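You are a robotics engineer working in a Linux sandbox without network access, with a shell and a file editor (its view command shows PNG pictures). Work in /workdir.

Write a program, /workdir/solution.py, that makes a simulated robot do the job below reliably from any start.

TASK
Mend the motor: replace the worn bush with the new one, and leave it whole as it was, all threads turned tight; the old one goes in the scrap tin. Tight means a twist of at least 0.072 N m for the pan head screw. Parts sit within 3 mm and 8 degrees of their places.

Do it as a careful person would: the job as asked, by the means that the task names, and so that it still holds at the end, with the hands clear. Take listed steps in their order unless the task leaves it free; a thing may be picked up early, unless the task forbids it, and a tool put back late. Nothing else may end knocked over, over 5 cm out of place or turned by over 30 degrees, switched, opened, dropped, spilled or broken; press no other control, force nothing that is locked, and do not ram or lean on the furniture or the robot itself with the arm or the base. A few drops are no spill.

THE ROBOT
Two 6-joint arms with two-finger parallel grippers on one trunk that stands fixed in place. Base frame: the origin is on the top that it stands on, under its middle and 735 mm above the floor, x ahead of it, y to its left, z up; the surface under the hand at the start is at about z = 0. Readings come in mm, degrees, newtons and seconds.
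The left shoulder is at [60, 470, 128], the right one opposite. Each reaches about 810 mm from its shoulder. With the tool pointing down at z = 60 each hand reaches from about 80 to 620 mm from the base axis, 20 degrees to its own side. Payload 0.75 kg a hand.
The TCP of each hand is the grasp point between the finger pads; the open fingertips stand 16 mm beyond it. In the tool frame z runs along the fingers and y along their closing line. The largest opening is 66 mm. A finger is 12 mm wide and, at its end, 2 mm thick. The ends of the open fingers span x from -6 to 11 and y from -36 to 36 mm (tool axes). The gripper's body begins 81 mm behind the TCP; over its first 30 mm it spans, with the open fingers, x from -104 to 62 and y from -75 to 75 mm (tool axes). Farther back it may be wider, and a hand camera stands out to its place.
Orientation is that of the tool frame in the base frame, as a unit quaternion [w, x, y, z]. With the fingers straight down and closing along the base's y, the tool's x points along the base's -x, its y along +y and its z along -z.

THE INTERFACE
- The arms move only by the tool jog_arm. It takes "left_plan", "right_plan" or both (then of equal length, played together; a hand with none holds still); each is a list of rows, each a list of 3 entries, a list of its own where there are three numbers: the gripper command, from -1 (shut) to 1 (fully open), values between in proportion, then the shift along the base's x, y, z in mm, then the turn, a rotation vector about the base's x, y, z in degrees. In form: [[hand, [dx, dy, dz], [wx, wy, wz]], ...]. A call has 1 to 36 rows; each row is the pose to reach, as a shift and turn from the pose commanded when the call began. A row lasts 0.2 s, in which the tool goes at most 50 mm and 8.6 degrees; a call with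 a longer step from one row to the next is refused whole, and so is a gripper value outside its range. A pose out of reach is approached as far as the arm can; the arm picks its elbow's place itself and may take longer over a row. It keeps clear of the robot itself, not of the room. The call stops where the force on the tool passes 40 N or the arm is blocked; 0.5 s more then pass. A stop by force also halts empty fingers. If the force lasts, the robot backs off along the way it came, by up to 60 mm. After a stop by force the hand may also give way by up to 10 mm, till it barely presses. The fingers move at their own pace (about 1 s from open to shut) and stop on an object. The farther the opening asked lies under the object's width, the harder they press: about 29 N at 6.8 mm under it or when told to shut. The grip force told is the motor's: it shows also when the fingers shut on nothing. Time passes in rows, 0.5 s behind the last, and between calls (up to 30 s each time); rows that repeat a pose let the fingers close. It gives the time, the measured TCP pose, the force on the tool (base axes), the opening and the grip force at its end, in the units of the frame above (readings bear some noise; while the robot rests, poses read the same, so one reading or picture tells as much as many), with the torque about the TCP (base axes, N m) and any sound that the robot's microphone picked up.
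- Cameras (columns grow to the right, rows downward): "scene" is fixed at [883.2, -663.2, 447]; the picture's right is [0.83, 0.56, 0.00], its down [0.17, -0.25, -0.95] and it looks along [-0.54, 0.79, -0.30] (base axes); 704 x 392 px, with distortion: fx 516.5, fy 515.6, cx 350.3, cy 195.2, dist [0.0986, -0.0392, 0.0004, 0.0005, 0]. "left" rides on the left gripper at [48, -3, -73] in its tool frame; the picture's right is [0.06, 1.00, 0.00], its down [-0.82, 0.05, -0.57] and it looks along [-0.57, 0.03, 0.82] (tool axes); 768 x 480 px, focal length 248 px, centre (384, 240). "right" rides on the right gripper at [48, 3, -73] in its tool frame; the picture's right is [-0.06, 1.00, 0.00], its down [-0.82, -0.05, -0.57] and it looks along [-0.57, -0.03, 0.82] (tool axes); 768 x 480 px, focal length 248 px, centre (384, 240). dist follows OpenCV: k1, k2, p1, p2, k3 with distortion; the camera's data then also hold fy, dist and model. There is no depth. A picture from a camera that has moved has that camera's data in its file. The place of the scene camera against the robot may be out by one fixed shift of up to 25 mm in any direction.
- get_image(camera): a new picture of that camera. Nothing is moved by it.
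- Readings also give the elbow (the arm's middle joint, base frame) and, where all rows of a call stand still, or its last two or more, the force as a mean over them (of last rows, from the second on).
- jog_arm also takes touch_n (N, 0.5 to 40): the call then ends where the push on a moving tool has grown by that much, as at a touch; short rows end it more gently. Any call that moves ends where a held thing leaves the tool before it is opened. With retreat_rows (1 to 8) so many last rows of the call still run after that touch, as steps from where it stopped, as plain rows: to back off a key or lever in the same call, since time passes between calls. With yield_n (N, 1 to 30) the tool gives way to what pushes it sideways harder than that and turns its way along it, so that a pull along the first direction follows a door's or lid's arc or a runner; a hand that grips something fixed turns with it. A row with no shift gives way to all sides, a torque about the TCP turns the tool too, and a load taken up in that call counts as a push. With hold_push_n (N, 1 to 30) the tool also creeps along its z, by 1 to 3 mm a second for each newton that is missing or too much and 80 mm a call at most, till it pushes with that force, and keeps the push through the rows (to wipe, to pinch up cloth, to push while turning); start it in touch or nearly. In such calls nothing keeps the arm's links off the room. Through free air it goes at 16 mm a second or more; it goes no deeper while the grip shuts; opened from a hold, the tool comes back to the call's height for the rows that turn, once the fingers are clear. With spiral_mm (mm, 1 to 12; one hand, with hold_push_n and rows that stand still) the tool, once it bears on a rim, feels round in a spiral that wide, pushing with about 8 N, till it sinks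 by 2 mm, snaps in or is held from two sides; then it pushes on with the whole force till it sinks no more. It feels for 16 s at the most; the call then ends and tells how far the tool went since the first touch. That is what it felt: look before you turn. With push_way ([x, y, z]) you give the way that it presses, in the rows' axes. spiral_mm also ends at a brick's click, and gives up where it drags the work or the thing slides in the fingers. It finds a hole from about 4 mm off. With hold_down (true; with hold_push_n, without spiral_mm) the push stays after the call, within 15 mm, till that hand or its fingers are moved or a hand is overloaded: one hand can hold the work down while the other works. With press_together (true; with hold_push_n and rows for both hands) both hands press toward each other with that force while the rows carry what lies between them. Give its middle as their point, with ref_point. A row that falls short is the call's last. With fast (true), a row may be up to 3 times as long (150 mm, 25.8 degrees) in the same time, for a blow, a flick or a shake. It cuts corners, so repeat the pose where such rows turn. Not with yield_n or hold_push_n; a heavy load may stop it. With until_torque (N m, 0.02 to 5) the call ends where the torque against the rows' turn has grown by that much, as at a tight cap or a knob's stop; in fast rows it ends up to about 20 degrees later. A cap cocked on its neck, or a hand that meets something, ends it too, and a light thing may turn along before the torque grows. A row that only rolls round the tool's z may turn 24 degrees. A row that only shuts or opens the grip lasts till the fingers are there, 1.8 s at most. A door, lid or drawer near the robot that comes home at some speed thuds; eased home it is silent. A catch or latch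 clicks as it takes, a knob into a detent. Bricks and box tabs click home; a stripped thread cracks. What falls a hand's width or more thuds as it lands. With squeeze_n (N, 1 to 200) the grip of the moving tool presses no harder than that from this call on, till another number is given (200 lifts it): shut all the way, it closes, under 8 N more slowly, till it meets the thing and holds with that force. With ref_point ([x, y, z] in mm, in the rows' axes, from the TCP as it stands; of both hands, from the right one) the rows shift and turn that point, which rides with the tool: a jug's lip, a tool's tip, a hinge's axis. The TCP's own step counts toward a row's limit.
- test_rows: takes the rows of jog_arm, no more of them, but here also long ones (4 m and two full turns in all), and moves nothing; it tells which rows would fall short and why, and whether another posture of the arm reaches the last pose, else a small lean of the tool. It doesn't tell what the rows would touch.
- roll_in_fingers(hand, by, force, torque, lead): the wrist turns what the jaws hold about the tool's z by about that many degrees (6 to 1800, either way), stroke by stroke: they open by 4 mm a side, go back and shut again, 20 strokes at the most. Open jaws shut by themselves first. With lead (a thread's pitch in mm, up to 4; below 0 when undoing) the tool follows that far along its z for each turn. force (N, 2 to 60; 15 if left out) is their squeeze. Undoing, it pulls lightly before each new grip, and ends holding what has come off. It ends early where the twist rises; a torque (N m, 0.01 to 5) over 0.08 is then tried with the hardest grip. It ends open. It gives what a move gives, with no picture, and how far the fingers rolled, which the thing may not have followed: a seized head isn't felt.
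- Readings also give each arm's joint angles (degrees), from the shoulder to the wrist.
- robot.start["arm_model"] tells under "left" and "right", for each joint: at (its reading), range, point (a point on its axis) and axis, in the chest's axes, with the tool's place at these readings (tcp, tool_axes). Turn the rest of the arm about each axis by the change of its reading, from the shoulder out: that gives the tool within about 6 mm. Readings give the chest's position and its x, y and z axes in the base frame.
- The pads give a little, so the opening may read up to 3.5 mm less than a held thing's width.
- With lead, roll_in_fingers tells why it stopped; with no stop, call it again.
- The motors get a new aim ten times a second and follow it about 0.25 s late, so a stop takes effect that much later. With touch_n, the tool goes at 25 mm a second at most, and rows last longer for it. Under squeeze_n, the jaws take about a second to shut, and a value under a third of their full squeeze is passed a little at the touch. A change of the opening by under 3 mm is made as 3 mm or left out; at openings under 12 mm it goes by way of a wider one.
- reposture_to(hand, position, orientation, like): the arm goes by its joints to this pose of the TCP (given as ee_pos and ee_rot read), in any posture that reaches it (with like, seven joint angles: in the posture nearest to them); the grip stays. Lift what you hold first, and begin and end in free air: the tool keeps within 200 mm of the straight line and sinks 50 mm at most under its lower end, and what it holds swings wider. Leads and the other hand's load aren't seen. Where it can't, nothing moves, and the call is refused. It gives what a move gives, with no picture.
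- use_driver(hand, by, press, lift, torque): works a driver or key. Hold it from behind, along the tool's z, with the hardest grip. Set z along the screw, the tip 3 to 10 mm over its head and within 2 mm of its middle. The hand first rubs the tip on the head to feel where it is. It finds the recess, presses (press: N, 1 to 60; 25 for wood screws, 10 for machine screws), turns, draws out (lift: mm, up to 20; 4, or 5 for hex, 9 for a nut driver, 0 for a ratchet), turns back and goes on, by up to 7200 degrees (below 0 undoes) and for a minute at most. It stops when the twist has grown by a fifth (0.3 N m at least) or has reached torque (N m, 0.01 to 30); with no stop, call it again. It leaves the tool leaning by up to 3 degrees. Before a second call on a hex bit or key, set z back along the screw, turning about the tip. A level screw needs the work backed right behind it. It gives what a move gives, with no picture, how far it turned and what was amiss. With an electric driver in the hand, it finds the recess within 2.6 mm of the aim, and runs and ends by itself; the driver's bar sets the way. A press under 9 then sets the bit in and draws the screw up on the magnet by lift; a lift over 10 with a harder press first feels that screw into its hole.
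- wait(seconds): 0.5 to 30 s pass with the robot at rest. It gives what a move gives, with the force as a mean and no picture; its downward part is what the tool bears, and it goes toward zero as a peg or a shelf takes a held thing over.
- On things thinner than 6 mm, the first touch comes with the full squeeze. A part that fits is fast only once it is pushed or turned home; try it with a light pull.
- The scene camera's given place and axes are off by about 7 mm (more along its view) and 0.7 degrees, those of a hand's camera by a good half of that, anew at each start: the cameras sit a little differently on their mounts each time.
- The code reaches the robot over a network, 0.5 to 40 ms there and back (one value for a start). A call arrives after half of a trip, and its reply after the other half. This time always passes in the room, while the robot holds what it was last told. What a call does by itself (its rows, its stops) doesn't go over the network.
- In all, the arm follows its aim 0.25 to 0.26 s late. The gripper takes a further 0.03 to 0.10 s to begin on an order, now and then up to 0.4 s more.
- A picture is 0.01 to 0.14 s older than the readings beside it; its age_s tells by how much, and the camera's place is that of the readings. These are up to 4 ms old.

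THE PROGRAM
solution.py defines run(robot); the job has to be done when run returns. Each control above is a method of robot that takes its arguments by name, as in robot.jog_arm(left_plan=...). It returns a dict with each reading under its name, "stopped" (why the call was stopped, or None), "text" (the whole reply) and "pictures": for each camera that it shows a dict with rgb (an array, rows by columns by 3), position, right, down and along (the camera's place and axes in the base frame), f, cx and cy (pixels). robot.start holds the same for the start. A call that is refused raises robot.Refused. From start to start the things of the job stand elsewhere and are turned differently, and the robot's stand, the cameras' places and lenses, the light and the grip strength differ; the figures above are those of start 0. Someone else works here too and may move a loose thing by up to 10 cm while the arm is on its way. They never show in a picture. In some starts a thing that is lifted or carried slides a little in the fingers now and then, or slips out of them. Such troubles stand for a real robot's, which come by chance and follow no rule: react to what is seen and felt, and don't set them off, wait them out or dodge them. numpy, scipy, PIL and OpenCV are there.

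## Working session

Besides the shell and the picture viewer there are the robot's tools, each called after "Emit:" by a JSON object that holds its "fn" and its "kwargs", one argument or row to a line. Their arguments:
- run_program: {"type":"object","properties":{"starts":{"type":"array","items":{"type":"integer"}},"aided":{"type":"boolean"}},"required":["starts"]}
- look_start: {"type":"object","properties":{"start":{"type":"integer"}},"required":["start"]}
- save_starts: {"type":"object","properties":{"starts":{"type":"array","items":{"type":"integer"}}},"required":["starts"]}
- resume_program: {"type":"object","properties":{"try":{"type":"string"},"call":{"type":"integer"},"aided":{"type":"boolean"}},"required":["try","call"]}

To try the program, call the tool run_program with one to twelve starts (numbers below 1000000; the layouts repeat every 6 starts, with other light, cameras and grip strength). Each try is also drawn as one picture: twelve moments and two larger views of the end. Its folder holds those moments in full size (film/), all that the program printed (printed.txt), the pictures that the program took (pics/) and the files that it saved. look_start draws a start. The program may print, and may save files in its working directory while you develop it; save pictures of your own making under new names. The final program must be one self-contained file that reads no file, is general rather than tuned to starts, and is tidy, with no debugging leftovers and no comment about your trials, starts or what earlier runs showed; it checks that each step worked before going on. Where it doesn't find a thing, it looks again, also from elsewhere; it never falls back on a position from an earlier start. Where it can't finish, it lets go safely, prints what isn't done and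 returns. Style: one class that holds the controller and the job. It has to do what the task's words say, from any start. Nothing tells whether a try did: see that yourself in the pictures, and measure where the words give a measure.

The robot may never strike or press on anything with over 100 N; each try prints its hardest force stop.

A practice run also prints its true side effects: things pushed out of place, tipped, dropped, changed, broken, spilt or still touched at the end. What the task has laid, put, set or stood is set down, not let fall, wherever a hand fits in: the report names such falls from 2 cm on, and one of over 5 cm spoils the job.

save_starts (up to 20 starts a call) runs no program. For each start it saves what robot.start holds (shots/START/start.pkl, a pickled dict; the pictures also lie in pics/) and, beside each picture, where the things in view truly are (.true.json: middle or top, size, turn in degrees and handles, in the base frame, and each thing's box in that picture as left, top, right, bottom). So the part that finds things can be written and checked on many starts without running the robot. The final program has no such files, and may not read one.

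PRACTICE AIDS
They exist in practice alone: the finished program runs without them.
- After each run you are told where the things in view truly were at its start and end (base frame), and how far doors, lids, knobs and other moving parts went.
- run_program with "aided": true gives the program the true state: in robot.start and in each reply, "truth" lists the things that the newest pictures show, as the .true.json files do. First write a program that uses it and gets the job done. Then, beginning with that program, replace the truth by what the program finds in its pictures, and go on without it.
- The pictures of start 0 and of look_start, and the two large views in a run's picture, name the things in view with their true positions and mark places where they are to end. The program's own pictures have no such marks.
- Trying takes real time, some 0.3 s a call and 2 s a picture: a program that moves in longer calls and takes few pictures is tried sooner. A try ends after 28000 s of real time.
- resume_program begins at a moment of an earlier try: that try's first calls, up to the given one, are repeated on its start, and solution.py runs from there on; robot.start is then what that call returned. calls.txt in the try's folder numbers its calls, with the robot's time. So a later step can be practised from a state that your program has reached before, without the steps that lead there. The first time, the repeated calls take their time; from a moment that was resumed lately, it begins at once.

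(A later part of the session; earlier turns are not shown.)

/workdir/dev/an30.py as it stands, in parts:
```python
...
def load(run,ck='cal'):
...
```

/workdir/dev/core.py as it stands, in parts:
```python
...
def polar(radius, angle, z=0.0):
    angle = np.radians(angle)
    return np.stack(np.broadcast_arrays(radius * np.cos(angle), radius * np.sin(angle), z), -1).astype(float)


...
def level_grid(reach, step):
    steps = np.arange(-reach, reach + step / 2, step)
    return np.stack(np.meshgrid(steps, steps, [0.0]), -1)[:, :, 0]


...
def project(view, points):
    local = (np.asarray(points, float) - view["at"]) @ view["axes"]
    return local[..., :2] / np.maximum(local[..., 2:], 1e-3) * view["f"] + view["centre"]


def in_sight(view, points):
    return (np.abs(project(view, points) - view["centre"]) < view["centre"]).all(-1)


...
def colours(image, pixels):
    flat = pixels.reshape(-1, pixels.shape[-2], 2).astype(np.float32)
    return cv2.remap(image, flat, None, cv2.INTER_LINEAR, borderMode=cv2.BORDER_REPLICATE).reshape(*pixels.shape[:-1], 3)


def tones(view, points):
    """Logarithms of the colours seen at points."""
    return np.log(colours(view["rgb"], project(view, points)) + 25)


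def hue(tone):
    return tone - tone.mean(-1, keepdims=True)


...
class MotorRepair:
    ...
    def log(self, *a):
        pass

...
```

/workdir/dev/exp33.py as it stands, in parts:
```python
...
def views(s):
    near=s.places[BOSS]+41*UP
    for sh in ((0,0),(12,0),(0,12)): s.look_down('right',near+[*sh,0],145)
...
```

Emit:
{"fn": "run_program", "kwargs": {
  "starts": [172,173,174,175],
  "aided": true
}}

```text
start 172: the program ran to its end; ended at 315 s after 237 calls; force stops 0; side effects: none; picture: runs/072_start172/film.png
truly, at the start (base frame, mm): new bush middle [480.0, 100.0, 22.0], turned 90.0 degrees; oil slinger middle [430.0, -50.0, 114.0], turned 90.0 degrees; vented end cap middle [430.0, -50.0, 104.0], turned 90.0 degrees; bush retainer middle [430.0, -50.0, 95.0], turned 90.0 degrees; pan head screw middle [405.0, -24.0, 110.0], turned 90.0 degrees; pan head screw middle [405.0, -75.0, 110.0], turned 90.0 degrees; pan head screw middle [455.0, -75.0, 110.0], turned 90.0 degrees; pan head screw middle [455.0, -24.0, 110.0], turned 90.0 degrees; scrap tin top [390.0, 250.0, 16.0], turned 90.0 degrees; motor leaflet middle [167.0, -18.0, 133.0], turned 88.0 degrees; customer motor middle [415.0, -50.0, 87.0], turned 90.0 degrees; scrap tin middle [390.0, 250.0, 23.0], turned 90.0 degrees; motor service board middle [460.0, -50.0, 19.0], turned 90.0 degrees; service screwdriver middle [560.0, 240.0, 27.0], turned -90.0 degrees
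truly, at the end (base frame, mm): new bush middle [335.0, 43.0, 22.0], turned 63.0 degrees; oil slinger middle [430.0, -50.0, 114.0], turned 90.0 degrees; vented end cap middle [430.0, -50.0, 104.0], turned 90.0 degrees; pan head screw middle [405.0, -24.0, 110.0], turned 90.0 degrees; pan head screw middle [405.0, -75.0, 110.0], turned 90.0 degrees; pan head screw middle [456.0, -76.0, 110.0], turned 90.0 degrees; pan head screw middle [456.0, -25.0, 110.0], turned 90.0 degrees; scrap tin top [390.0, 250.0, 16.0], turned 90.0 degrees; scrap tin middle [390.0, 250.0, 23.0], turned 90.0 degrees; service screwdriver middle [560.0, 240.0, 27.0], turned -90.0 degrees; customer motor middle [415.0, -50.0, 87.0], turned 90.0 degrees; motor service board middle [460.0, -50.0, 19.0], turned 90.0 degrees; motor leaflet middle [167.0, -18.0, 133.0], turned 88.0 degrees

start 173: the program ran to its end; ended at 342 s after 267 calls; force stops 0; side effects: none; picture: runs/072_start173/film.png
truly, at the start (base frame, mm): new bush middle [480.0, 100.0, 22.0], turned 90.0 degrees; oil slinger middle [430.0, -50.0, 114.0], turned 90.0 degrees; vented end cap middle [430.0, -50.0, 104.0], turned 90.0 degrees; bush retainer middle [430.0, -50.0, 95.0], turned 90.0 degrees; pan head screw middle [405.0, -25.0, 110.0], turned 90.0 degrees; pan head screw middle [405.0, -75.0, 110.0], turned 90.0 degrees; pan head screw middle [455.0, -75.0, 110.0], turned 90.0 degrees; pan head screw middle [455.0, -25.0, 110.0], turned 90.0 degrees; scrap tin top [390.0, 250.0, 16.0], turned 90.0 degrees; motor leaflet middle [173.0, -116.0, 133.0], turned 89.0 degrees; scrap tin middle [390.0, 250.0, 23.0], turned 90.0 degrees; customer motor middle [415.0, -50.0, 87.0], turned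 90.0 degrees; motor service board middle [460.0, -50.0, 19.0], turned 90.0 degrees; service screwdriver middle [560.0, 240.0, 27.0], turned -90.0 degrees
truly, at the end (base frame, mm): new bush middle [337.0, 45.0, 22.0], turned 87.0 degrees; oil slinger middle [431.0, -51.0, 114.0], turned 89.0 degrees; vented end cap middle [431.0, -51.0, 104.0], turned 89.0 degrees; pan head screw middle [406.0, -25.0, 110.0], turned 89.0 degrees; pan head screw middle [405.0, -76.0, 110.0], turned 89.0 degrees; pan head screw middle [456.0, -77.0, 110.0], turned 89.0 degrees; pan head screw middle [457.0, -26.0, 110.0], turned 89.0 degrees; scrap tin top [390.0, 250.0, 16.0], turned 90.0 degrees; scrap tin middle [390.0, 250.0, 23.0], turned 90.0 degrees; service screwdriver middle [560.0, 240.0, 27.0], turned -90.0 degrees; customer motor middle [416.0, -51.0, 87.0], turned 89.0 degrees; motor leaflet middle [173.0, -116.0, 133.0], turned 89.0 degrees; motor service board middle [460.0, -50.0, 19.0], turned 90.0 degrees

start 174: the program ran to its end; ended at 218 s after 173 calls; force stops 0; side effects: none; picture: runs/072_start174/film.png
truly, at the start (base frame, mm): new bush middle [480.0, 100.0, 22.0], turned 90.0 degrees; oil slinger middle [430.0, -50.0, 114.0], turned 90.0 degrees; vented end cap middle [430.0, -50.0, 104.0], turned 90.0 degrees; bush retainer middle [430.0, -50.0, 95.0], turned 90.0 degrees; pan head screw middle [405.0, -24.0, 110.0], turned 90.0 degrees; pan head screw middle [405.0, -75.0, 110.0], turned 90.0 degrees; pan head screw middle [455.0, -75.0, 110.0], turned 90.0 degrees; pan head screw middle [455.0, -24.0, 110.0], turned 90.0 degrees; scrap tin top [390.0, 250.0, 16.0], turned 90.0 degrees; motor leaflet middle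 [170.0, -113.0, 133.0], turned 88.0 degrees; customer motor middle [415.0, -50.0, 87.0], turned 90.0 degrees; scrap tin middle [390.0, 250.0, 23.0], turned 90.0 degrees; motor service board middle [460.0, -50.0, 19.0], turned 90.0 degrees; service screwdriver middle [560.0, 240.0, 27.0], turned -90.0 degrees
truly, at the end (base frame, mm): new bush middle [407.0, 43.0, 22.0], turned 77.0 degrees; oil slinger middle [430.0, -50.0, 114.0], turned 90.0 degrees; vented end cap middle [430.0, -50.0, 104.0], turned 90.0 degrees; pan head screw middle [405.0, -24.0, 110.0], turned 90.0 degrees; pan head screw middle [405.0, -75.0, 110.0], turned 90.0 degrees; pan head screw middle [456.0, -76.0, 110.0], turned 90.0 degrees; pan head screw middle [456.0, -25.0, 110.0], turned 90.0 degrees; scrap tin top [390.0, 250.0, 16.0], turned 90.0 degrees; customer motor middle [415.0, -50.0, 87.0], turned 90.0 degrees; motor service board middle [460.0, -50.0, 19.0], turned 90.0 degrees; scrap tin middle [390.0, 250.0, 23.0], turned 90.0 degrees; motor leaflet middle [170.0, -113.0, 133.0], turned 88.0 degrees; service screwdriver middle [560.0, 240.0, 27.0], turned -90.0 degrees

start 175: the program ran to its end; ended at 327 s after 247 calls; force stops 0; side effects: none; picture: runs/072_start175/film.png
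truly, at the start (base frame, mm): new bush middle [480.0, 100.0, 22.0], turned 90.0 degrees; oil slinger middle [430.0, -50.0, 114.0], turned 90.0 degrees; vented end cap middle [430.0, -50.0, 104.0], turned 90.0 degrees; pan head screw middle [405.0, -24.0, 110.0], turned 90.0 degrees; pan head screw middle [405.0, -75.0, 110.0], turned 90.0 degrees; scrap tin top [390.0, 250.0, 16.0], turned 90.0 degrees; scrap tin middle [390.0, 250.0, 23.0], turned 90.0 degrees; customer motor middle [415.0, -50.0, 87.0], turned 90.0 degrees; service screwdriver middle [560.0, 240.0, 27.0], turned -90.0 degrees; motor leaflet middle [164.0, -117.0, 133.0], turned 90.0 degrees; motor service board middle [460.0, -50.0, 19.0], turned 90.0 degrees
truly, at the end (base frame, mm): new bush middle [337.0, 47.0, 22.0], turned 88.0 degrees; oil slinger middle [430.0, -50.0, 114.0], turned 90.0 degrees; vented end cap middle [430.0, -50.0, 104.0], turned 90.0 degrees; pan head screw middle [405.0, -24.0, 110.0], turned 90.0 degrees; pan head screw middle [405.0, -75.0, 110.0], turned 90.0 degrees; pan head screw middle [456.0, -25.0, 110.0], turned 90.0 degrees; scrap tin top [390.0, 250.0, 16.0], turned 90.0 degrees; scrap tin middle [390.0, 250.0, 23.0], turned 90.0 degrees; service screwdriver middle [560.0, 240.0, 27.0], turned -90.0 degrees; customer motor middle [415.0, -50.0, 87.0], turned 90.0 degrees; motor leaflet middle [164.0, -117.0, 133.0], turned 90.0 degrees; motor service board middle [460.0, -50.0, 19.0], turned 90.0 degrees
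```

```bash
cd /workdir; for s in 174 173 172 175; do echo "#### $s"; sed -n '/CHECKPOINT cal/,$p' runs/072_start$s/log.txt | grep -v "settled\|brought\|fallen\|^  *[~^]*$" | cut -c1-170 | if [ $s = 174 -o $s = 173 ]; then tail -85; else grep "=====\|TRUE\|SLIP\|STOP\|MISS\|set down"; fi; done
```

```text
#### 174
[65 87s] CHECKPOINT cal call 65
[65 87s] variant 0
[65 87s] ===== shove left (60, 80) 26
[71 92s] view 18 left tip [421.37 149.56 192.68] gap 66.0
[71 92s] ring new bush [481.38  99.89  12.  ] 0.52 0.87 [0.28 0.36] -0.63 1.0
[75 96s] view 19 left tip [481.2  100.13  77.56] gap 66.0
[75 96s] ring new bush [480.89 100.09  12.  ] 0.59 0.98 [0.34 0.4 ] -0.57 1.0
[84 105s] view 20 left tip [483.39  98.07  26.03] gap 14.9
[84 105s] took new bush [ 9.11  0.   27.14] [ 8.81 -0.04 27.29] 0.98 14.9 26.0
[88 113s] set down new bush [ 3.85 -1.55  4.45] [2.3, 0.7, 9.9]
[90 116s] PUT [491.71  29.43  12.  ]
[92 121s] ===== hand over
[98 127s] view 21 left tip [422.42 147.75 197.06] gap 65.7
[98 127s] ring new bush [495.68  27.39  12.  ] 0.55 0.95 [0.24 0.42] -0.67 0.92
[102 132s] view 22 left tip [495.93  27.12  77.19] gap 65.7
[102 132s] ring new bush [495.41  27.23  12.  ] 0.66 0.96 [0.3  0.41] -0.6 0.88
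[113 143s] UNSETTLED 8 [-1.71 -2.51 -1.5   0.2  -0.44  0.4 ]
[116 146s] view 23 left tip [499.61  27.44  27.06] gap 14.9
[116 146s] took new bush [ 7.28  0.   29.49] [ 7.34  0.11 29.48] 0.95 14.9 21.4
[120 155s] set down new bush [ 0.18 -0.18  0.14] [-0.5, 1.5, 3.9]
[126 161s] view 24 left tip [338.73  44.1   76.49] gap 65.7
[126 161s] ring new bush [336.82  44.07  12.  ] 0.68 0.96 [0.19 0.36] -0.51 0.38
[130 164s] view 25 left tip [337.89  44.29 195.91] gap 65.7
[130 164s] ring new bush [337.14  43.3   12.  ] 0.63 0.91 [0.13 0.25] -0.52 0.46
[130 164s] ring new bush [327.79  53.2   12.  ] 0.31 0.71 [-0.01 -0.  ] -0.11 0.46
[134 169s] view 26 left tip [467.18  99.37  75.4 ] gap 65.7
[139 175s] view 27 left tip [390.6   39.71 197.48] gap 65.7
[139 175s] ring new bush [337.63  43.53  12.  ] 0.66 0.87 [0.11 0.21] -0.42 0.17
[139 175s] ring new bush [ 501.92 -101.13   12.  ] 0.4 0.75 [-0.05  0.02] 0.03 0.04
[139 175s] ring new bush [526.73 -86.62  12.  ] 0.39 0.82 [-0.14 -0.16] 0.13 0.38
[139 175s] ring new bush [ 531.23 -100.63   12.  ] 0.37 0.78 [-0.01  0.01] -0.17 0.25
[139 175s] ring new bush [514.93 -95.04  12.  ] 0.37 0.93 [ 0.01 -0.06] -0.02 0.0
[139 175s] ring new bush [249.39 -19.83  12.  ] 0.37 0.62 [-0.    0.04] -0.07 0.21
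[139 175s] ring new bush [ 518.36 -107.72   12.  ] 0.36 0.78 [0.08 0.04] -0.28 0.08
[143 180s] view 28 left tip [470.29  97.95  74.81] gap 65.7
[147 185s] view 29 left tip [347.74 160.78 195.47] gap 65.7
[147 185s] ring new bush [337.82  44.02  12.  ] 0.48 0.84 [0.21 0.39] -0.62 0.46
[147 185s] ring new bush [469.07 106.7   12.  ] 0.32 0.67 [ 0.03 -0.02] -0.02 1.0
[147 185s] ring new bush [423.57 202.06  12.  ] 0.31 0.82 [ 0.4  -0.23] -0.85 0.38
[151 190s] view 30 left tip [350.76 -78.07 194.73] gap 65.7
[151 190s] ring new bush [ 491.55 -126.73   12.  ] 0.38 0.35 [0.09 0.02] -0.31 0.08
[151 190s] ring new bush [ 498.47 -142.08   12.  ] 0.37 0.85 [0.04 0.03] -0.2 0.29
[151 190s] ring new bush [ 483.41 -140.39   12.  ] 0.37 0.84 [0.04 0.03] -0.27 0.38
[151 190s] ring new bush [ 477.92 -123.01   12.  ] 0.36 0.85 [-0.   -0.01] -0.07 0.17
[151 190s] ring new bush [ 468.89 -135.29   12.  ] 0.35 0.78 [-0.18 -0.13] 0.16 0.33
[151 190s] ring new bush [ 498.74 -112.47   12.  ] 0.35 0.84 [0.03 0.02] -0.23 0.0
[151 190s] ring new bush [ 484.3  -109.64   12.  ] 0.31 0.71 [-0.08  0.01] 0.06 0.0
[157 200s] view 31 right tip [339.13  42.13 192.61] gap 66.0
[161 202s] view 32 right tip [388.44  41.77 200.45] gap 66.0
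[165 206s] view 33 right tip [349.33 -76.33 193.38] gap 66.0
[166 208s] ring new bush [337.22  44.44  12.  ] 0.6 1.0 [0.14 0.22] -0.43 1.0
[170 214s] view 34 left tip [339.64  42.15  77.63] gap 65.7
[170 214s] ring new bush [493.12  -2.57  12.  ] 0.36 0.35 [-0.1 -0.2] -0.1 0.38
[170 214s] ring new bush [322.   -95.08  12.  ] 0.32 0.36 [-0.08 -0.17] 0.09 0.46
[170 214s] ring new bush [507.74  -5.4   12.  ] 0.31 0.42 [-0.1  -0.14] -0.1 0.38
[170 214s] ring new bush [485.22 -10.43  12.  ] 0.31 0.45 [-0.05 -0.01] -0.32 0.21
[170 214s] ring new bush [477.73  -3.21  12.  ] 0.3 0.44 [-0.07 -0.06] -0.18 0.33
[170 214s] ring new bush [337.02  43.15  12.  ] 0.44 0.78 [0.16 0.31] -0.5 0.92
[173 218s] view 35 left tip [338.11  44.75  73.54] gap 65.7
[173 218s] Traceback (most recent call last):
  File "solution.py", line 1882, in guarded
    try: f()
  File "solution.py", line 1906, in <lambda>
    s=Dev(robot,None); s.guarded(lambda: go(s))
  File "solution.py", line 1901, in go
    s.log('===== hand over'); s.hand_over('left',NEW_BUSH); s.log('TRUE',T(s,'new bush','customer','screwdriver'))
  File "solution.py", line 1280, in hand_over
    self.lay_out(hand, ring, HAND_OVER)
  File "solution.py", line 1269, in lay_out
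    ground, axis = self.locate(hand, ring)
  File "solution.py", line 1161, in locate
    self.places[ring], axis = found or self.search_ring(hand, ring, self.beside_motor((-10, 200)) if near is None else near)
  File "solution.py", line 1153, in search_ring
    raise Unfinished(f"the {ring.name} was not found where a hand has room to take it")
<run_path>.Unfinished: the new bush was not found where a hand has room to take it

[173 218s] real 185.91
#### 173
[65 86s] CHECKPOINT cal call 65
[65 86s] variant 1
[65 86s] ===== shove left (130, 100) 32
[71 91s] view 18 left tip [420.23 148.52 195.54] gap 65.9
[71 91s] ring new bush [477.64 100.91  12.  ] 0.69 0.8 [0.15 0.26] -0.6 1.0
[75 95s] view 19 left tip [479.91  99.72  75.14] gap 65.9
[75 95s] ring new bush [480.53 100.21  12.  ] 0.71 1.0 [0.2  0.39] -0.58 1.0
[84 104s] view 20 left tip [483.26  98.35  27.18] gap 14.7
[84 104s] took new bush [11.   -0.   26.95] [10.04 -0.09 27.58] 0.95 14.7 33.0
[88 110s] set down new bush [ 1.12 -0.72 -0.04] [-0.8, 1.3, 4.1]
[90 112s] PUT [559.23  50.06  12.  ]
[92 118s] ===== hand over
[98 123s] view 21 left tip [419.38 148.71 196.43] gap 65.8
[98 123s] ring new bush [557.49  48.78  12.  ] 0.62 0.76 [0.19 0.39] -0.65 1.0
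[102 127s] view 22 left tip [558.2   49.49  70.34] gap 65.8
[102 127s] ring new bush [559.06  49.44  12.  ] 0.67 0.95 [0.2  0.45] -0.58 1.0
[113 139s] view 23 left tip [561.34  47.87  26.45] gap 14.6
[113 139s] took new bush [ 9.57 -0.   27.17] [ 7.67 -0.06 28.25] 0.95 14.6 32.5
[117 148s] set down new bush [ 0.18  0.26 -1.41] [-0.4, 1.1, 3.8]
[123 154s] view 24 left tip [336.95  43.08  78.36] gap 65.6
[123 154s] ring new bush [332.66  47.12  12.  ] 0.74 0.96 [0.19 0.35] -0.51 1.0
[125 159s] TRUE [('new bush', [333.0, 46.0, 22.0], 0), ('ewdriver', [560.0, 240.0, 27.0], 0), ('er motor', [415.0, -50.0, 87.0], 0)]
[125 159s] ===== shove left (95, 65) 32
[130 164s] view 25 left tip [332.96  47.48  75.  ] gap 65.6
[130 164s] ring new bush [332.68  47.02  12.  ] 0.75 1.0 [0.19 0.38] -0.51 1.0
[139 174s] view 26 left tip [334.92  43.68  27.81] gap 14.6
[139 174s] took new bush [11.89  0.   27.16] [10.63 -0.03 27.97] 0.95 14.6 33.1
[144 184s] set down new bush [ 6.42  0.25 17.62] [-4.8, 9.7, 16.7]
[146 186s] PUT [524.23  15.06  12.  ]
[148 192s] ===== hand over
[154 198s] view 27 left tip [419.21 152.52 194.15] gap 65.6
[154 198s] ring new bush [527.23  16.05  12.  ] 0.56 0.82 [0.17 0.34] -0.65 1.0
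[158 202s] view 28 left tip [529.78  15.    75.39] gap 65.6
[158 202s] ring new bush [529.86  14.89  12.  ] 0.69 0.96 [0.2  0.42] -0.58 1.0
[174 218s] UNSETTLED 14 [-3.46 -4.02  0.14 -0.64 -0.42  0.22]
[183 227s] UNSETTLED 8 [-6.75 -3.61 -6.57 -0.24 -0.81  0.14]
[186 229s] view 29 left tip [538.82  16.53  32.99] gap 15.5
[186 229s] took new bush [14.88 -0.   31.74] [14.61  0.03 31.9 ] 0.56 15.5 20.1
[189 237s] STOP stopped in row 9 (left hand): the held thing left the tool; the commanded pose is now the measured one
[190 238s] SLIPPED new bush [336.57  42.98  43.56] 9.3
[196 243s] view 30 left tip [337.7   43.2   74.66] gap 65.9
[196 243s] ring new bush [334.66  47.74  12.  ] 0.73 0.96 [0.19 0.37] -0.52 1.0
[203 250s] view 31 left tip [334.89  45.17  24.87] gap 14.2
[203 250s] took new bush [ 6.14  0.   27.54] [ 6.16  0.09 27.53] 0.93 14.2 33.6
[206 254s] set down new bush [-0.67  0.59 -0.1 ] [-1.2, 3.0, 9.8]
[212 259s] view 32 left tip [334.35  45.51  76.43] gap 65.9
[212 259s] ring new bush [333.26  45.76  12.  ] 0.73 1.0 [0.19 0.38] -0.52 1.0
[214 265s] TRUE [('new bush', [333.0, 45.0, 22.0], 0), ('ewdriver', [560.0, 240.0, 27.0], 0), ('er motor', [416.0, -51.0, 87.0], 0)]
[214 265s] ===== shove right (130, -90) 26
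[219 271s] view 33 right tip [335.21  45.64  72.02] gap 65.9
[219 271s] ring new bush [332.69  45.53  12.  ] 0.46 0.98 [0.16 0.34] -0.32 1.0
[225 277s] view 34 right tip [333.16  48.61  25.69] gap 14.7
[225 277s] took new bush [ 8.64  0.   27.03] [ 8.23 -0.01 27.22] 0.93 14.7 33.1
[229 288s] set down new bush [-1.5   0.18 -0.22] [-1.7, -2.4, 8.6]
[231 291s] PUT [ 559.23 -139.94   12.  ]
[233 296s] ===== lay out
[238 302s] view 35 right tip [ 490.47 -199.77   74.58] gap 65.8
[242 306s] view 36 right tip [ 490.75 -199.26  193.4 ] gap 65.8
[242 306s] ring new bush [ 556.25 -141.36   12.  ] 0.44 0.84 [0.17 0.32] -0.51 1.0
[246 310s] view 37 right tip [ 555.14 -141.43   73.79] gap 65.8
[246 310s] ring new bush [ 557.25 -140.33   12.  ] 0.48 0.96 [0.19 0.37] -0.5 1.0
[255 319s] view 38 right tip [ 559.93 -138.47   26.24] gap 14.7
[255 319s] took new bush [ 7.58  0.   28.49] [ 7.43 -0.   28.54] 0.89 14.7 33.1
[259 330s] set down new bush [1.86 0.95 0.38] [-0.5, -0.9, 6.1]
[265 336s] view 39 right tip [338.82  51.69  78.74] gap 65.8
[265 336s] ring new bush [336.17  45.19  12.  ] 0.51 0.98 [0.14 0.3 ] -0.31 1.0
[265 336s] TRUE [('new bush', [337.0, 45.0, 22.0], 0), ('er motor', [416.0, -51.0, 87.0], 0)]
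[267 342s] real 305.7
#### 172
[73 95s] ===== shove left (60, 80) 26
[95 120s] set down new bush [ 1.33 -1.5   5.18] [-4.1, 6.2, 12.5]
[99 128s] ===== hand over
[128 163s] set down new bush [ 0.54  0.43 -0.26] [-1.4, 1.8, 5.5]
[136 173s] TRUE [('new bush', [335.0, 47.0, 22.0], 0), ('ewdriver', [560.0, 240.0, 27.0], 0), ('er motor', [415.0, -50.0, 87.0], 0)]
[136 173s] ===== shove left (130, 100) 32
[153 196s] set down new bush [-0.22 -1.89  0.66] [-2.3, 0.7, 4.2]
[157 204s] ===== hand over
[179 232s] set down new bush [ 0.13 -0.55 -0.89] [-1.0, 0.6, 4.5]
[187 243s] TRUE [('new bush', [334.0, 46.0, 22.0], 0), ('ewdriver', [560.0, 240.0, 27.0], 0), ('er motor', [415.0, -50.0, 87.0], 0)]
[187 243s] ===== shove right (130, -90) 26
[202 266s] set down new bush [1.18 0.86 0.52] [-1.3, -1.0, 4.4]
[206 274s] ===== lay out
[229 304s] set down new bush [0.3  0.15 1.25] [-0.7, -1.6, 7.2]
[235 309s] TRUE [('new bush', [335.0, 43.0, 22.0], 0), ('er motor', [415.0, -50.0, 87.0], 0)]
#### 175
[65 89s] ===== shove left (60, 80) 26
[86 113s] set down new bush [ 1.89 -2.06  4.74] [-2.9, 2.4, 7.7]
[90 121s] ===== hand over
[118 154s] set down new bush [ 0.16 -0.89  0.16] [-0.8, 1.8, 4.4]
[126 165s] TRUE [('new bush', [335.0, 47.0, 22.0], 0), ('ewdriver', [560.0, 240.0, 27.0], 0), ('er motor', [415.0, -50.0, 87.0], 0)]
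[126 165s] ===== shove left (130, 100) 32
[143 187s] STOP stopped in row 9 (left hand): the held thing left the tool; the commanded pose is now the measured one
[144 188s] SLIPPED new bush [563.03  56.71  38.32] 9.2
[159 203s] set down new bush [-0.08 -0.85  1.14] [-2.0, 2.2, 4.3]
[163 211s] ===== hand over
[189 243s] set down new bush [ 1.55  0.34 -0.91] [-1.0, 2.6, 7.9]
[197 253s] TRUE [('new bush', [336.0, 48.0, 22.0], 0), ('ewdriver', [560.0, 240.0, 27.0], 0), ('er motor', [415.0, -50.0, 87.0], 0)]
[197 253s] ===== shove right (130, -90) 26
[212 277s] set down new bush [1.37 1.36 0.21] [-2.6, -0.4, 4.4]
[216 284s] ===== lay out
[239 315s] set down new bush [ 0.6   0.23 -0.36] [-0.4, -0.7, 6.3]
[245 321s] TRUE [('new bush', [337.0, 47.0, 22.0], 0), ('er motor', [415.0, -50.0, 87.0], 0)]
```

```bash
cd /workdir; cat > /tmp/t7.py <<'EOF'
import sys,re; sys.path.insert(0,'/workdir/dev')
from replay import *
V=pickle.load(open('runs/072_start174/views.pkl','rb')); ck=pickle.load(open('runs/072_start174/ck_cal.pkl','rb'))
print(ck['wood'])
first=[v for v in V if v['hand']=='left'][0]
ims=[first['rgb'],V[19]['rgb'],V[24]['rgb'],V[25]['rgb']]
cv2.imwrite('/tmp/a.png',np.vstack([np.hstack(ims[:2]),np.hstack(ims[2:])])[:,:,::-1])
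for n in (19,22,24,25,27,29,33,34,35):
    v=dict(V[n]); v['rgb']=v['rgb'].astype(np.float32)
    f=np.array([337,44,12.]) if n>22 else np.r_[v['tcp'][:2],12]
    t=hue(tones(v,f+polar(33,np.arange(0,360,15))))
    print(n,v['hand'],np.median(t,0)-ck['wood'][v['hand']],np.linalg.norm(t-ck['wood'][v['hand']],axis=1))
EOF
python3 /tmp/t7.py; grep -n "self.wood" dev/core.py
```

```text
{'right': array([ 0.17,  0.03, -0.2 ], dtype=float32), 'left': array([ 0.4 ,  0.01, -0.41], dtype=float32)}
19 left [-0.02  0.    0.01] [0.05 0.01 0.04 0.02 0.01 0.02 0.04 0.04 0.03 0.02 0.   0.03 0.04 0.03 0.01 0.02 0.02 0.   0.04 0.04 0.07 0.04 0.06 0.06]
22 left [ 0.02 -0.01 -0.01] [0.03 0.01 0.01 0.01 0.03 0.05 0.08 0.03 0.02 0.03 0.05 0.01 0.12 0.06 0.08 0.11 0.1  0.1  0.1  0.09 0.03 0.01 0.02 0.04]
24 left [ 0.09 -0.04 -0.05] [0.12 0.08 0.04 0.04 0.01 0.02 0.07 0.1  0.06 0.12 0.11 0.1  0.13 0.11 0.11 0.1  0.09 0.14 0.16 0.13 0.13 0.14 0.11 0.14]
25 left [ 0.09 -0.03 -0.05] [0.13 0.05 0.03 0.03 0.01 0.04 0.07 0.06 0.07 0.08 0.12 0.13 0.12 0.11 0.12 0.09 0.07 0.12 0.15 0.14 0.14 0.12 0.15 0.13]
27 left [ 0.1  -0.04 -0.06] [0.13 0.13 0.03 0.02 0.08 0.09 0.11 0.12 0.12 0.11 0.14 0.12 0.11 0.13 0.14 0.12 0.11 0.12 0.15 0.13 0.14 0.14 0.12 0.14]
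29 left [ 0.07 -0.04 -0.04] [0.11 0.08 0.02 0.03 0.01 0.03 0.05 0.05 0.04 0.08 0.09 0.11 0.11 0.13 0.13 0.08 0.16 0.12 0.14 0.13 0.13 0.14 0.13 0.14]
33 right [ 0.01  0.   -0.01] [0.03 0.02 0.   0.01 0.02 0.   0.04 0.13 0.22 0.23 0.03 0.04 0.03 0.03 0.01 0.   0.01 0.01 0.04 0.02 0.01 0.02 0.03 0.04]
34 left [ 0.05 -0.03 -0.02] [0.13 0.03 0.09 0.05 0.03 0.03 0.05 0.04 0.04 0.06 0.07 0.09 0.11 0.08 0.06 0.04 0.03 0.13 0.16 0.15 0.13 0.13 0.11 0.13]
35 left [ 0.08 -0.03 -0.04] [0.14 0.05 0.04 0.03 0.01 0.03 0.05 0.08 0.05 0.09 0.1  0.11 0.13 0.08 0.1  0.09 0.06 0.12 0.12 0.14 0.13 0.12 0.13 0.12]
269:        self.motor, self.places, self.wood = None, {}, {}
600:        return np.linalg.norm(hue(tone) - self.wood[view["hand"]], axis=-1)
801:        return abs((hue(tone) - self.wood[view["hand"]]) @ ACROSS_WOOD) < 0.1
1751:        self.wood[hand] = np.median(hue(tones(view, np.r_[view["tcp"][:2], BOARD_Z] + level_grid(15, 3))), (0, 1))
```

View /tmp/a.png

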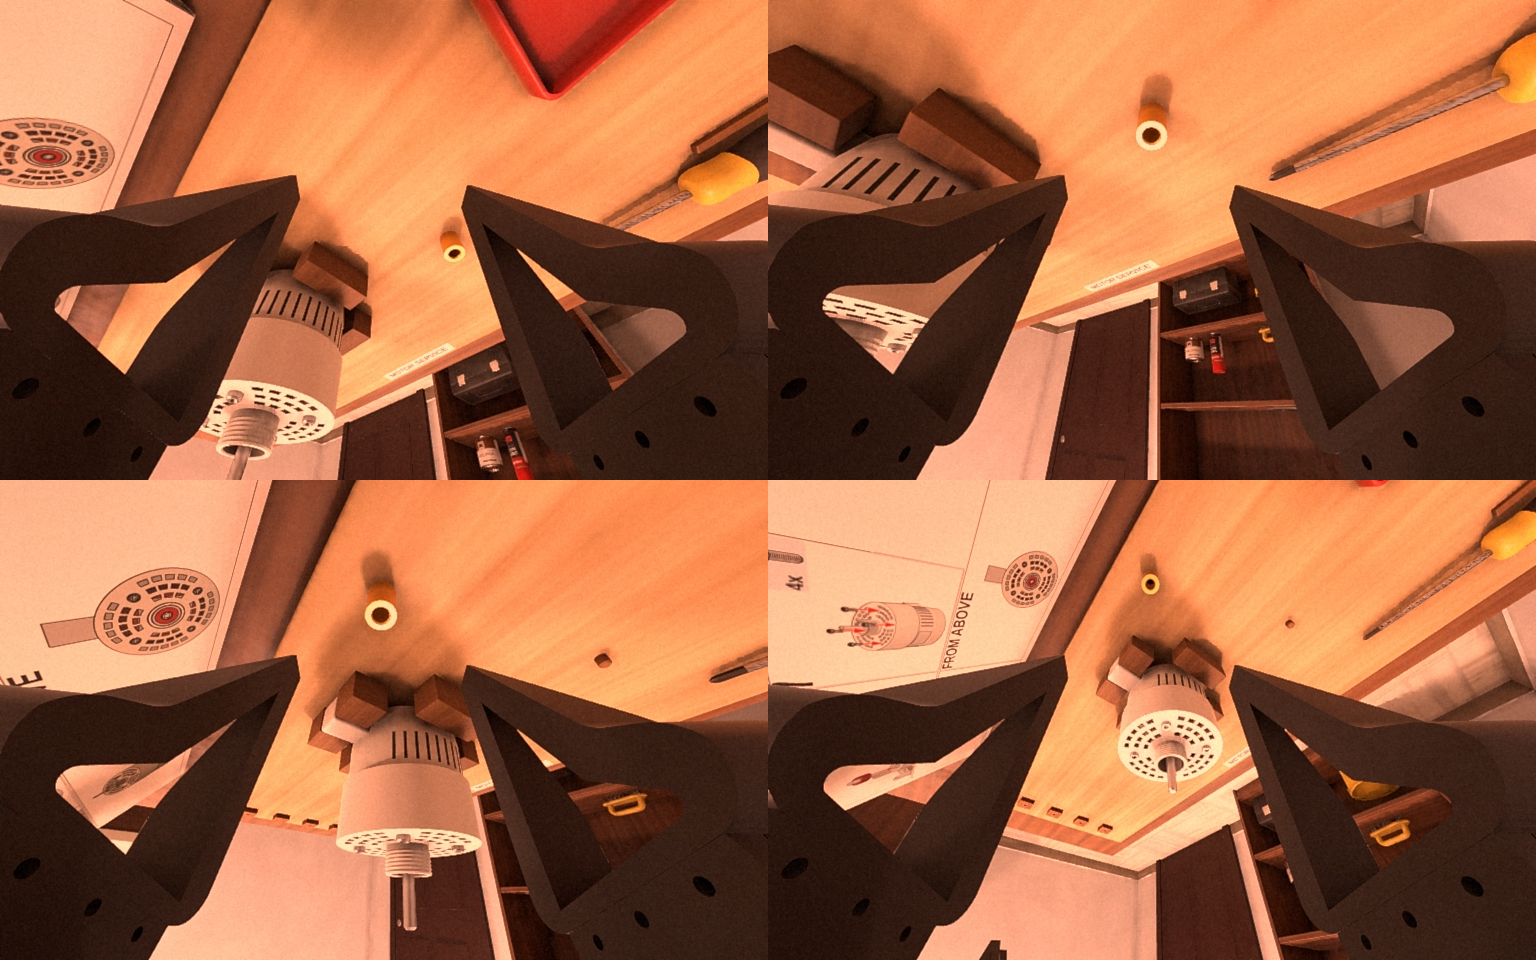

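```bash
cd /workdir; cat > /tmp/t8.py <<'EOF'
import sys,re; sys.path.insert(0,'/workdir/dev')
from replay import *
def stats(run,hand,ns=None):
    V=pickle.load(open(f'runs/{run}/views.pkl','rb')); ck=pickle.load(open(f'runs/{run}/ck_cal.pkl','rb'))
    P=[]
    for v in V:
        if v['hand']!=hand or v['motor'] is None: continue
        v=dict(v); v['rgb']=cv2.GaussianBlur(v['rgb'].astype(np.float32),(0,0),1)
        s=1 if hand=='left' else -1
        g=(np.array([400,-50+s*150,12.])+level_grid(75,3)).reshape(-1,3)
        g=g[in_sight(v,g)]
        if len(g): P.append(colours(v['rgb'],project(v,g[None]))[0])
    P=np.concatenate(P); t=np.log(P+25); w=ck['wood'][hand]
    print(run,hand,w,len(P))
    for lo in range(60,230,20):
        k=(P[:,1]>=lo)&(P[:,1]<lo+20)
        if k.sum()>100: print('   ',lo,k.sum(),np.median(P[k],0),np.median(hue(t[k]),0)-w)
stats('072_start174','left'); stats('072_start174','right'); stats('072_start173','left'); stats('072_start172','left'); stats('072_start175','left')
EOF
python3 /tmp/t8.py; sed -n 1738,1790p dev/core.py; grep -n "off_wood" dev/core.py
```

```text
072_start174 left [ 0.4   0.01 -0.41] 22714
    60 324 [139.68  70.73  36.32] [ 0.09 -0.05 -0.04]
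    80 492 [179.92  92.88  51.11] [ 0.1  -0.05 -0.06]
    100 1586 [209.01 112.25  63.03] [ 0.1  -0.04 -0.06]
    120 2306 [243.93 133.37  77.2 ] [ 0.1  -0.04 -0.05]
    140 9428 [254.05 151.56  89.95] [ 0.04 -0.02 -0.02]
    160 6991 [254.16 166.77 101.08] [-0.01  0.    0.01]
    180 762 [254.2  184.47 112.9 ] [-0.07  0.03  0.04]
072_start174 right [ 0.17  0.03 -0.2 ] 1534
    160 497 [204.1  175.57 135.18] [-0.   -0.    0.01]
    180 988 [220.04 190.18 147.9 ] [-0.01 -0.    0.01]
072_start173 left [ 0.2   0.04 -0.24] 22041
    60 369 [91.87 69.17 45.45] [-0.   -0.01  0.01]
    80 673 [115.09  93.24  64.72] [ 0.   -0.01  0.01]
    100 2502 [138.8  114.03  79.5 ] [ 0. -0. -0.]
    120 9731 [157.61 131.18  92.41] [ 0.  0. -0.]
    140 6839 [175.18 146.94 105.74] [-0.01 -0.    0.01]
    160 131 [190.03 161.77 117.83] [-0.02 -0.    0.02]
072_start172 left [ 0.22  0.03 -0.25] 18397
    60 326 [94.23 68.54 43.53] [ 0. -0.  0.]
    80 575 [119.34  92.99  63.5 ] [ 0.01 -0.   -0.  ]
    100 1360 [141.78 111.71  77.42] [ 0.01 -0.   -0.01]
    120 4708 [167.61 134.43  92.5 ] [ 0.01  0.   -0.01]
    140 9505 [183.38 148.4  104.56] [ 0.  0. -0.]
    160 1089 [198.2  162.32 116.9 ] [-0.01  0.    0.01]
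072_start175 left [ 0.21  0.05 -0.26] 18724
    60 309 [91.29 71.06 44.45] [-0.   -0.01  0.01]
    80 421 [115.87  92.    62.28] [ 0.01 -0.01  0.  ]
    100 1291 [138.96 112.34  76.41] [ 0.01 -0.01 -0.  ]
    120 2744 [161.69 133.88  92.14] [ 0. -0.  0.]
    140 7851 [179.85 150.57 105.33] [-0.01 -0.    0.01]
    160 4495 [196.8  165.96 118.31] [-0.02 -0.    0.02]
        """Calibrates an arm from its fingertips over the bare board and from views of the cap."""
        side = np.sign(self.shoulder[hand][1])
        for dx, dy, z in ((-40, 200, 90), (-20, 240, 70), (-60, 170, 70), (0, 200, 110), (-50, 260, 60), (-30, 180, 130)):
            place = np.r_[motor[:2] + [dx, side * (dy - 20 * (side + 1))], z]
            self.travel(hand, np.r_[place[:2], max(z, self.pose(hand)[0][2])], 0.0, 0.0)
            self.travel(hand, place, 0.0, 0.0)
            view = self.look(hand)
            corners = self.find_fingertips(view)
            self.log("fingertips", hand, corners is not None)
            if corners is not None:
                break
        else:
            raise Unfinished(f"the {hand} camera does not make out the fingertips")
        self.wood[hand] = np.median(hue(tones(view, np.r_[view["tcp"][:2], BOARD_Z] + level_grid(15, 3))), (0, 1))
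        fingertips, sightings = [(view, corners)], []
        self.calibrate(hand, fingertips, sightings, motor)
        self.rise(hand, SAFE_Z, step=25.0)
        back = unit((self.shoulder[hand] - motor[:3]) * [1, 1, 0])
        for short, height, lean, roll in CAP_VIEWS[hand]:
            self.travel(hand, motor[:3] + short * back + height * UP, lean, roll)
            view = self.look(hand)
            found = self.find_cap(view, CAP_Z, motor[:3])
            self.log("  vents", None if found is None else len(found[2]))
            if found is not None:
                sightings.append((view, found[2], found[3]))
                motor = self.calibrate(hand, fingertips, sightings, motor)
        if len(sightings) < 4:
            raise Unfinished(f"the {hand} camera does not make out the cap")
        return motor

    def survey(self):
        """Calibrates both arms on the motor, and swings them about their bases till they agree on its place."""
        for hand in HANDS:
            self.fix_aim(hand)
        self.withdraw("left")
        right = self.learn_arm("right", self.find_motor())
        self.withdraw("right")
        left = self.learn_arm("left", right)
        self.withdraw("left")
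        arms = {"left": left[:3] - self.shoulder["left"], "right": right[:3] - self.shoulder["right"]}
        levers = np.c_[np.cross(UP, arms["left"]), np.cross(arms["right"], UP)]
        swings = np.degrees(np.linalg.solve(levers[:2], (right - left)[:2]))
        for hand, swing in zip(HANDS, swings):
            self.errors[hand][0] += swing * self.chain[hand]["axes"][0, 2]
        self.motor = np.r_[self.shoulder["right"] + about_z(swings[1]) @ arms["right"], right[3] + swings[1]]
        self.log("SURVEY", swings, self.motor)

    # ---------------------------------------------------------------- the job

    def steps(self):
        """The job in its order: what each step is called, its method and its arguments."""
        screws = list(enumerate(SCREW_ANGLES, 1))
        return [
598:    def off_wood(self, view, tone):
779:            on_wood = np.mean(self.off_wood(view, round_about) < 0.1)
791:        odd = cv2.GaussianBlur(self.off_wood(view, tones(view, points)), (0, 0), 1.0) > 0.09
836:            evidence = np.clip((self.off_wood(view, tones(view, points)) - 0.1) / 0.05, -1, 1)
861:        evidence[(~solid & ((shade > 1.35) | (self.off_wood(view, tone) < 0.13))) | (radius < 17)] = -1
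```

```bash
cd /workdir; cat > /tmp/t9.py <<'EOF'
import glob,pickle,re,numpy as np
np.set_printoptions(precision=2,suppress=True,linewidth=200)
rows=[]
for f in glob.glob('runs/0[5-7]*/log.txt'):
    L=[l for l in open(f) if re.search(r'\] ring ',l)]
    v=[]
    for l in L:
        p=l.split(']')[-1].split(); mid=l.split(']')[2].split()
        try:
            score,share=float(mid[0]),float(mid[1])
            if score>0.45 and share>0.85 and len(p)==2: v.append(float(p[1]))
        except Exception: pass
    if v: rows.append((min(v),f,len(v)))
for r in sorted(rows)[:12]: print(r)
print(len(rows))
import cv2
out=[]
for f in glob.glob('shots/*/pics/000_left.png')+glob.glob('shots/*/pics/000_right.png')+glob.glob('runs/06[4-9]*/pics/000_left.png')+glob.glob('runs/06[4-9]*/pics/000_right.png'):
    im=cv2.imread(f)[:190]
    out.append(((im.max(2)>=250).mean().round(2),f))
out.sort(reverse=True); print(len(out)); print(*out[:16],sep='\n')
EOF
python3 /tmp/t9.py
```

```text
(0.17, 'runs/072_start174/log.txt', 8)
(0.79, 'runs/064_start127/log.txt', 15)
(0.88, 'runs/064_start121/log.txt', 10)
(0.88, 'runs/064_start128/log.txt', 10)
(0.88, 'runs/064_start130/log.txt', 12)
(0.88, 'runs/066_start144/log.txt', 12)
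(0.88, 'runs/066_start148/log.txt', 12)
(0.88, 'runs/066_start149/log.txt', 10)
(0.88, 'runs/066_start151/log.txt', 11)
(0.88, 'runs/066_start152/log.txt', 12)
(0.88, 'runs/066_start155/log.txt', 12)
(0.88, 'runs/067_start157/log.txt', 12)
47
212
(np.float64(0.26), 'runs/064_start125/pics/000_left.png')
(np.float64(0.16), 'shots/8/pics/000_right.png')
(np.float64(0.16), 'shots/18/pics/000_left.png')
(np.float64(0.12), 'runs/069_start218/pics/000_left.png')
(np.float64(0.11), 'runs/069_start214/pics/000_left.png')
(np.float64(0.09), 'shots/25/pics/000_left.png')
(np.float64(0.08), 'shots/8/pics/000_left.png')
(np.float64(0.08), 'shots/27/pics/000_left.png')
(np.float64(0.06), 'shots/12/pics/000_right.png')
(np.float64(0.05), 'shots/212/pics/000_left.png')
(np.float64(0.05), 'runs/069_start212/pics/000_left.png')
(np.float64(0.05), 'runs/065_start137/pics/000_right.png')
(np.float64(0.05), 'runs/064_start121/pics/000_left.png')
(np.float64(0.04), 'shots/28/pics/000_left.png')
(np.float64(0.04), 'shots/24/pics/000_left.png')
(np.float64(0.04), 'runs/064_start126/pics/000_right.png')
```

```bash
cd /workdir; grep -n "def in_sight" -A14 dev/core.py; grep -n "def find_tin" -A52 dev/core.py; sed -n 842,872p dev/core.py; grep -n "hue(\|\[\.\.\., 0\] -\|rgb\"\]" dev/core.py
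```

```text
154:def in_sight(view, points):
155-    return (np.abs(project(view, points) - view["centre"]) < view["centre"]).all(-1)
156-
157-
158-def rays(view, pixels):
159-    flat = (np.asarray(pixels, float) - view["centre"]) / view["f"]
160-    return np.concatenate([flat, np.ones_like(flat[..., :1])], -1) @ view["axes"].T
161-
162-
163-def on_level(view, pixels, z):
164-    ray = rays(view, pixels)
165-    return view["at"] + ray * (z - view["at"][2]) / np.minimum(ray[..., 2:], -1e-6)
166-
167-
168-def colours(image, pixels):
882:    def find_tin(self, view):
883-        """The middle of the red tin's floor, or None."""
884-        for outline in self.red_patches(view):
885-            middle, sides, _ = cv2.minAreaRect(outline)
886-            if np.abs(np.sort(sides) - TIN_SIZE).max() < 16 and cv2.contourArea(outline) > 0.75 * np.prod(TIN_SIZE):
887-                self.log("tin", np.array(middle), np.sort(sides), cv2.contourArea(outline))
888-                return np.r_[middle, TIN_FLOOR_Z]
889-        return None
890-
891-    def tin_is_there(self, view, tin):
892-        """Whether the tin lies round a place, as far as the fingers let it be seen."""
893-        round_about = tin[:2] + polar(30, bearing(view["at"] - tin) + np.arange(-70, 71, 20))[:, :2]
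894-        return any(all(cv2.pointPolygonTest(outline, point.tolist(), False) > 0 for point in round_about)
895-                   for outline in self.red_patches(view))
896-
897-    # ---------------------------------------------------------------- screws
898-
899-    def screw_place(self, angle):
900-        return self.motor[:3] + polar(SCREW_CIRCLE, angle + self.motor[3])
901-
902-    def rolled(self, aim, start, end, step=23):
903-        """An aim with the wrist rolling from one angle to another."""
904-        count = int(abs(end - start) / step) + 1
905-        return [np.r_[aim[:5], angle] for angle in np.linspace(start, end, count + 1)[1:]]
906-
907-    def height_tap(self, hand, rise):
908-        """The shoulder's aim for one row that moves the tool up by about this much."""
909-        joints = self.joints[hand]
910-        step = rise / self.forward(hand, joints)[2][2, 1]
911-        band = self.band(hand, joints)[:, 1] + self.band_shift[hand][:, 1]
912-        return joints[1] + band.mean() + np.sign(step) * 0.6 * (band[1] - band[0]) + 1.4 * step
913-
914-    def sight_cap(self, view):
915-        """Finds the cap on the motor. If it sits on the rim, the motor's place is taken from it."""
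916-        found = self.find_cap(view, CAP_Z, self.motor[:3])
917-        self.log("cap moved", *(() if found is None else (found[0] - self.motor[:3], turn_of(found[1]), len(found[2]))))
918-        if found is not None and found[0][2] < CAP_Z + 2.8:
919-            self.motor[:2] = found[0][:2]
920-            self.motor[3] += wrap(bearing(found[1][:, 0]) - self.motor[3], 90)
921-        return found
922-
923-    def straddle_screw(self, hand, angle, risen):
924-        """Brings the open fingers down round a screw's head. Gives the joints and the lean there, and whether
925-        the screw lies behind the shaft, where the arm is stretched and the fingers have little room."""
926-        place = self.screw_place(angle)
927-        outward = unit((place - self.shoulder[hand]) * [1, 1, 0])
928-        far = (place - self.motor[:3]) @ outward > SCREW_CIRCLE / 2
929-        lean = self.least_lean(hand, place + UP, 593.0 if far else 583.0)
930-        middle = wrap(bearing(self.attitude(hand, place, lean).T @ (place - self.on_shaft(SHAFT_Z))), 180 if far else 360)
931-        self.set_gap(hand, 19)
932-        if np.linalg.norm((self.pose(hand)[0] - place)[:2]) > 12:
933-            self.rise(hand, CAP_Z + 60)
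934-            self.travel(hand, place + 60 * UP, lean, middle)
    def survey_cap(self, view, top, axes):
        """From a view straight down on the parked cap: its empty holes, and how a screw lies on it, if one does."""
        grid = level_grid(56, 0.5)
        points, radius = top + grid @ axes.T, np.linalg.norm(grid, axis=-1)
        circles = tones(view, top + polar(np.arange(0, 56, 0.5)[:, None], np.arange(-180, 181)) @ axes.T).mean(2)
        on_circles = np.stack([np.degrees(np.arctan2(grid[..., 1], grid[..., 0])) + 180, 2 * radius], -1)
        tone = tones(view, points)
        shade = sample(grey_closing(circles, (1, 70), mode="wrap"), on_circles) - tone.mean(2)
        off_vents = np.min([np.maximum(np.abs((grid - vent) @ unit(vent)) - 2.2,
                                       np.abs((grid - vent) @ np.cross(UP, unit(vent))) - 3.0) for vent in VENTS], 0)
        solid, holes, in_holes = (off_vents > 0.8) & (radius < 51), [], np.zeros_like(radius)
        for hole in polar(SCREW_CIRCLE, SCREW_ANGLES):
            apart = np.linalg.norm(grid - 1.015 * hole, axis=-1)
            in_holes += apart < 5.5
            self.log("hole", shade[apart < 2].mean(), shade[np.abs(apart - 3.7) < 0.5].mean())
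            if shade[np.abs(apart - 3.7) < 0.5].mean() < 0.17 * shade[apart < 2].mean():
                holes.append(top + axes @ hole)
                solid &= apart > 3.8
        evidence = (2 * grey_closing(np.clip((shade - 0.13) / 0.16, 0, 1) * solid, 6) - 1) * solid + 0.3 * (off_vents < -0.7)
        evidence[(~solid & ((shade > 1.35) | (self.off_wood(view, tone) < 0.13))) | (radius < 17)] = -1
        score, head, axis = match_screw(points, evidence - 0.6 * in_holes)
        head = head + (view["at"] - head) * [1, 1, 0] * SCREW_HEAD.radius / (view["at"] - head)[2]
        self.log("stray", score, head - top, bearing(axis))
        return holes, (head, unit(axis * [1, 1, 0])) if score > (0.22 if holes else 0.31) else None

    def head_outlines(self, view):
        """How plainly the round head of a loose screw is seen over each post."""
        image, head = cv2.GaussianBlur(view["rgb"], (0, 0), 0.7), SCREW_HEAD._replace(bore=SCREW_HEAD.radius)
        feet = THREAD_LENGTH * UP + level_grid(1.5, 0.25).reshape(-1, 3)
        return [outline_score(image, view, head, self.screw_place(angle) + feet).max() for angle in SCREW_ANGLES]

175:    return np.log(colours(view["rgb"], project(view, points)) + 25)
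178:def hue(tone):
585:        view = dict(hand=hand, rgb=picture["rgb"].astype(np.float32), f=picture["f"], gap=self.gap(hand),
600:        return np.linalg.norm(hue(tone) - self.wood[view["hand"]], axis=-1)
607:        grey = view["rgb"].mean(2)
660:        grey = cv2.GaussianBlur(view["rgb"].min(2), (0, 0), 0.5)
711:            patch = sample(view["rgb"].mean(2), project(view, np.r_[self.motor[:2], POST_Z] + spoke + grid))
729:        image, across = cv2.GaussianBlur(view["rgb"], (0, 0), 0.7), np.arange(-4, 4.01, 0.125)
748:        image, best = cv2.GaussianBlur(view["rgb"], (0, 0), 1.0), (0.47, ring.seat)
771:        score = outline_score(cv2.GaussianBlur(view["rgb"], (0, 0), 1.0), view, ring, feet) * self.is_free(ring, feet)
800:        tone = np.median(np.log(colours(view["rgb"], inside) + 25), (0, 1))
801:        return abs((hue(tone) - self.wood[view["hand"]]) @ ACROSS_WOOD) < 0.1
807:        image, best = cv2.GaussianBlur(view["rgb"], (0, 0), 1.0), (0.0,)
869:        image, head = cv2.GaussianBlur(view["rgb"], (0, 0), 0.7), SCREW_HEAD._replace(bore=SCREW_HEAD.radius)
1631:        now, room = (cv2.GaussianBlur(np.log(each["rgb"] + 25), (0, 0), 0.7) for each in (view, empty))
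1751:        self.wood[hand] = np.median(hue(tones(view, np.r_[view["tcp"][:2], BOARD_Z] + level_grid(15, 3))), (0, 1))
```

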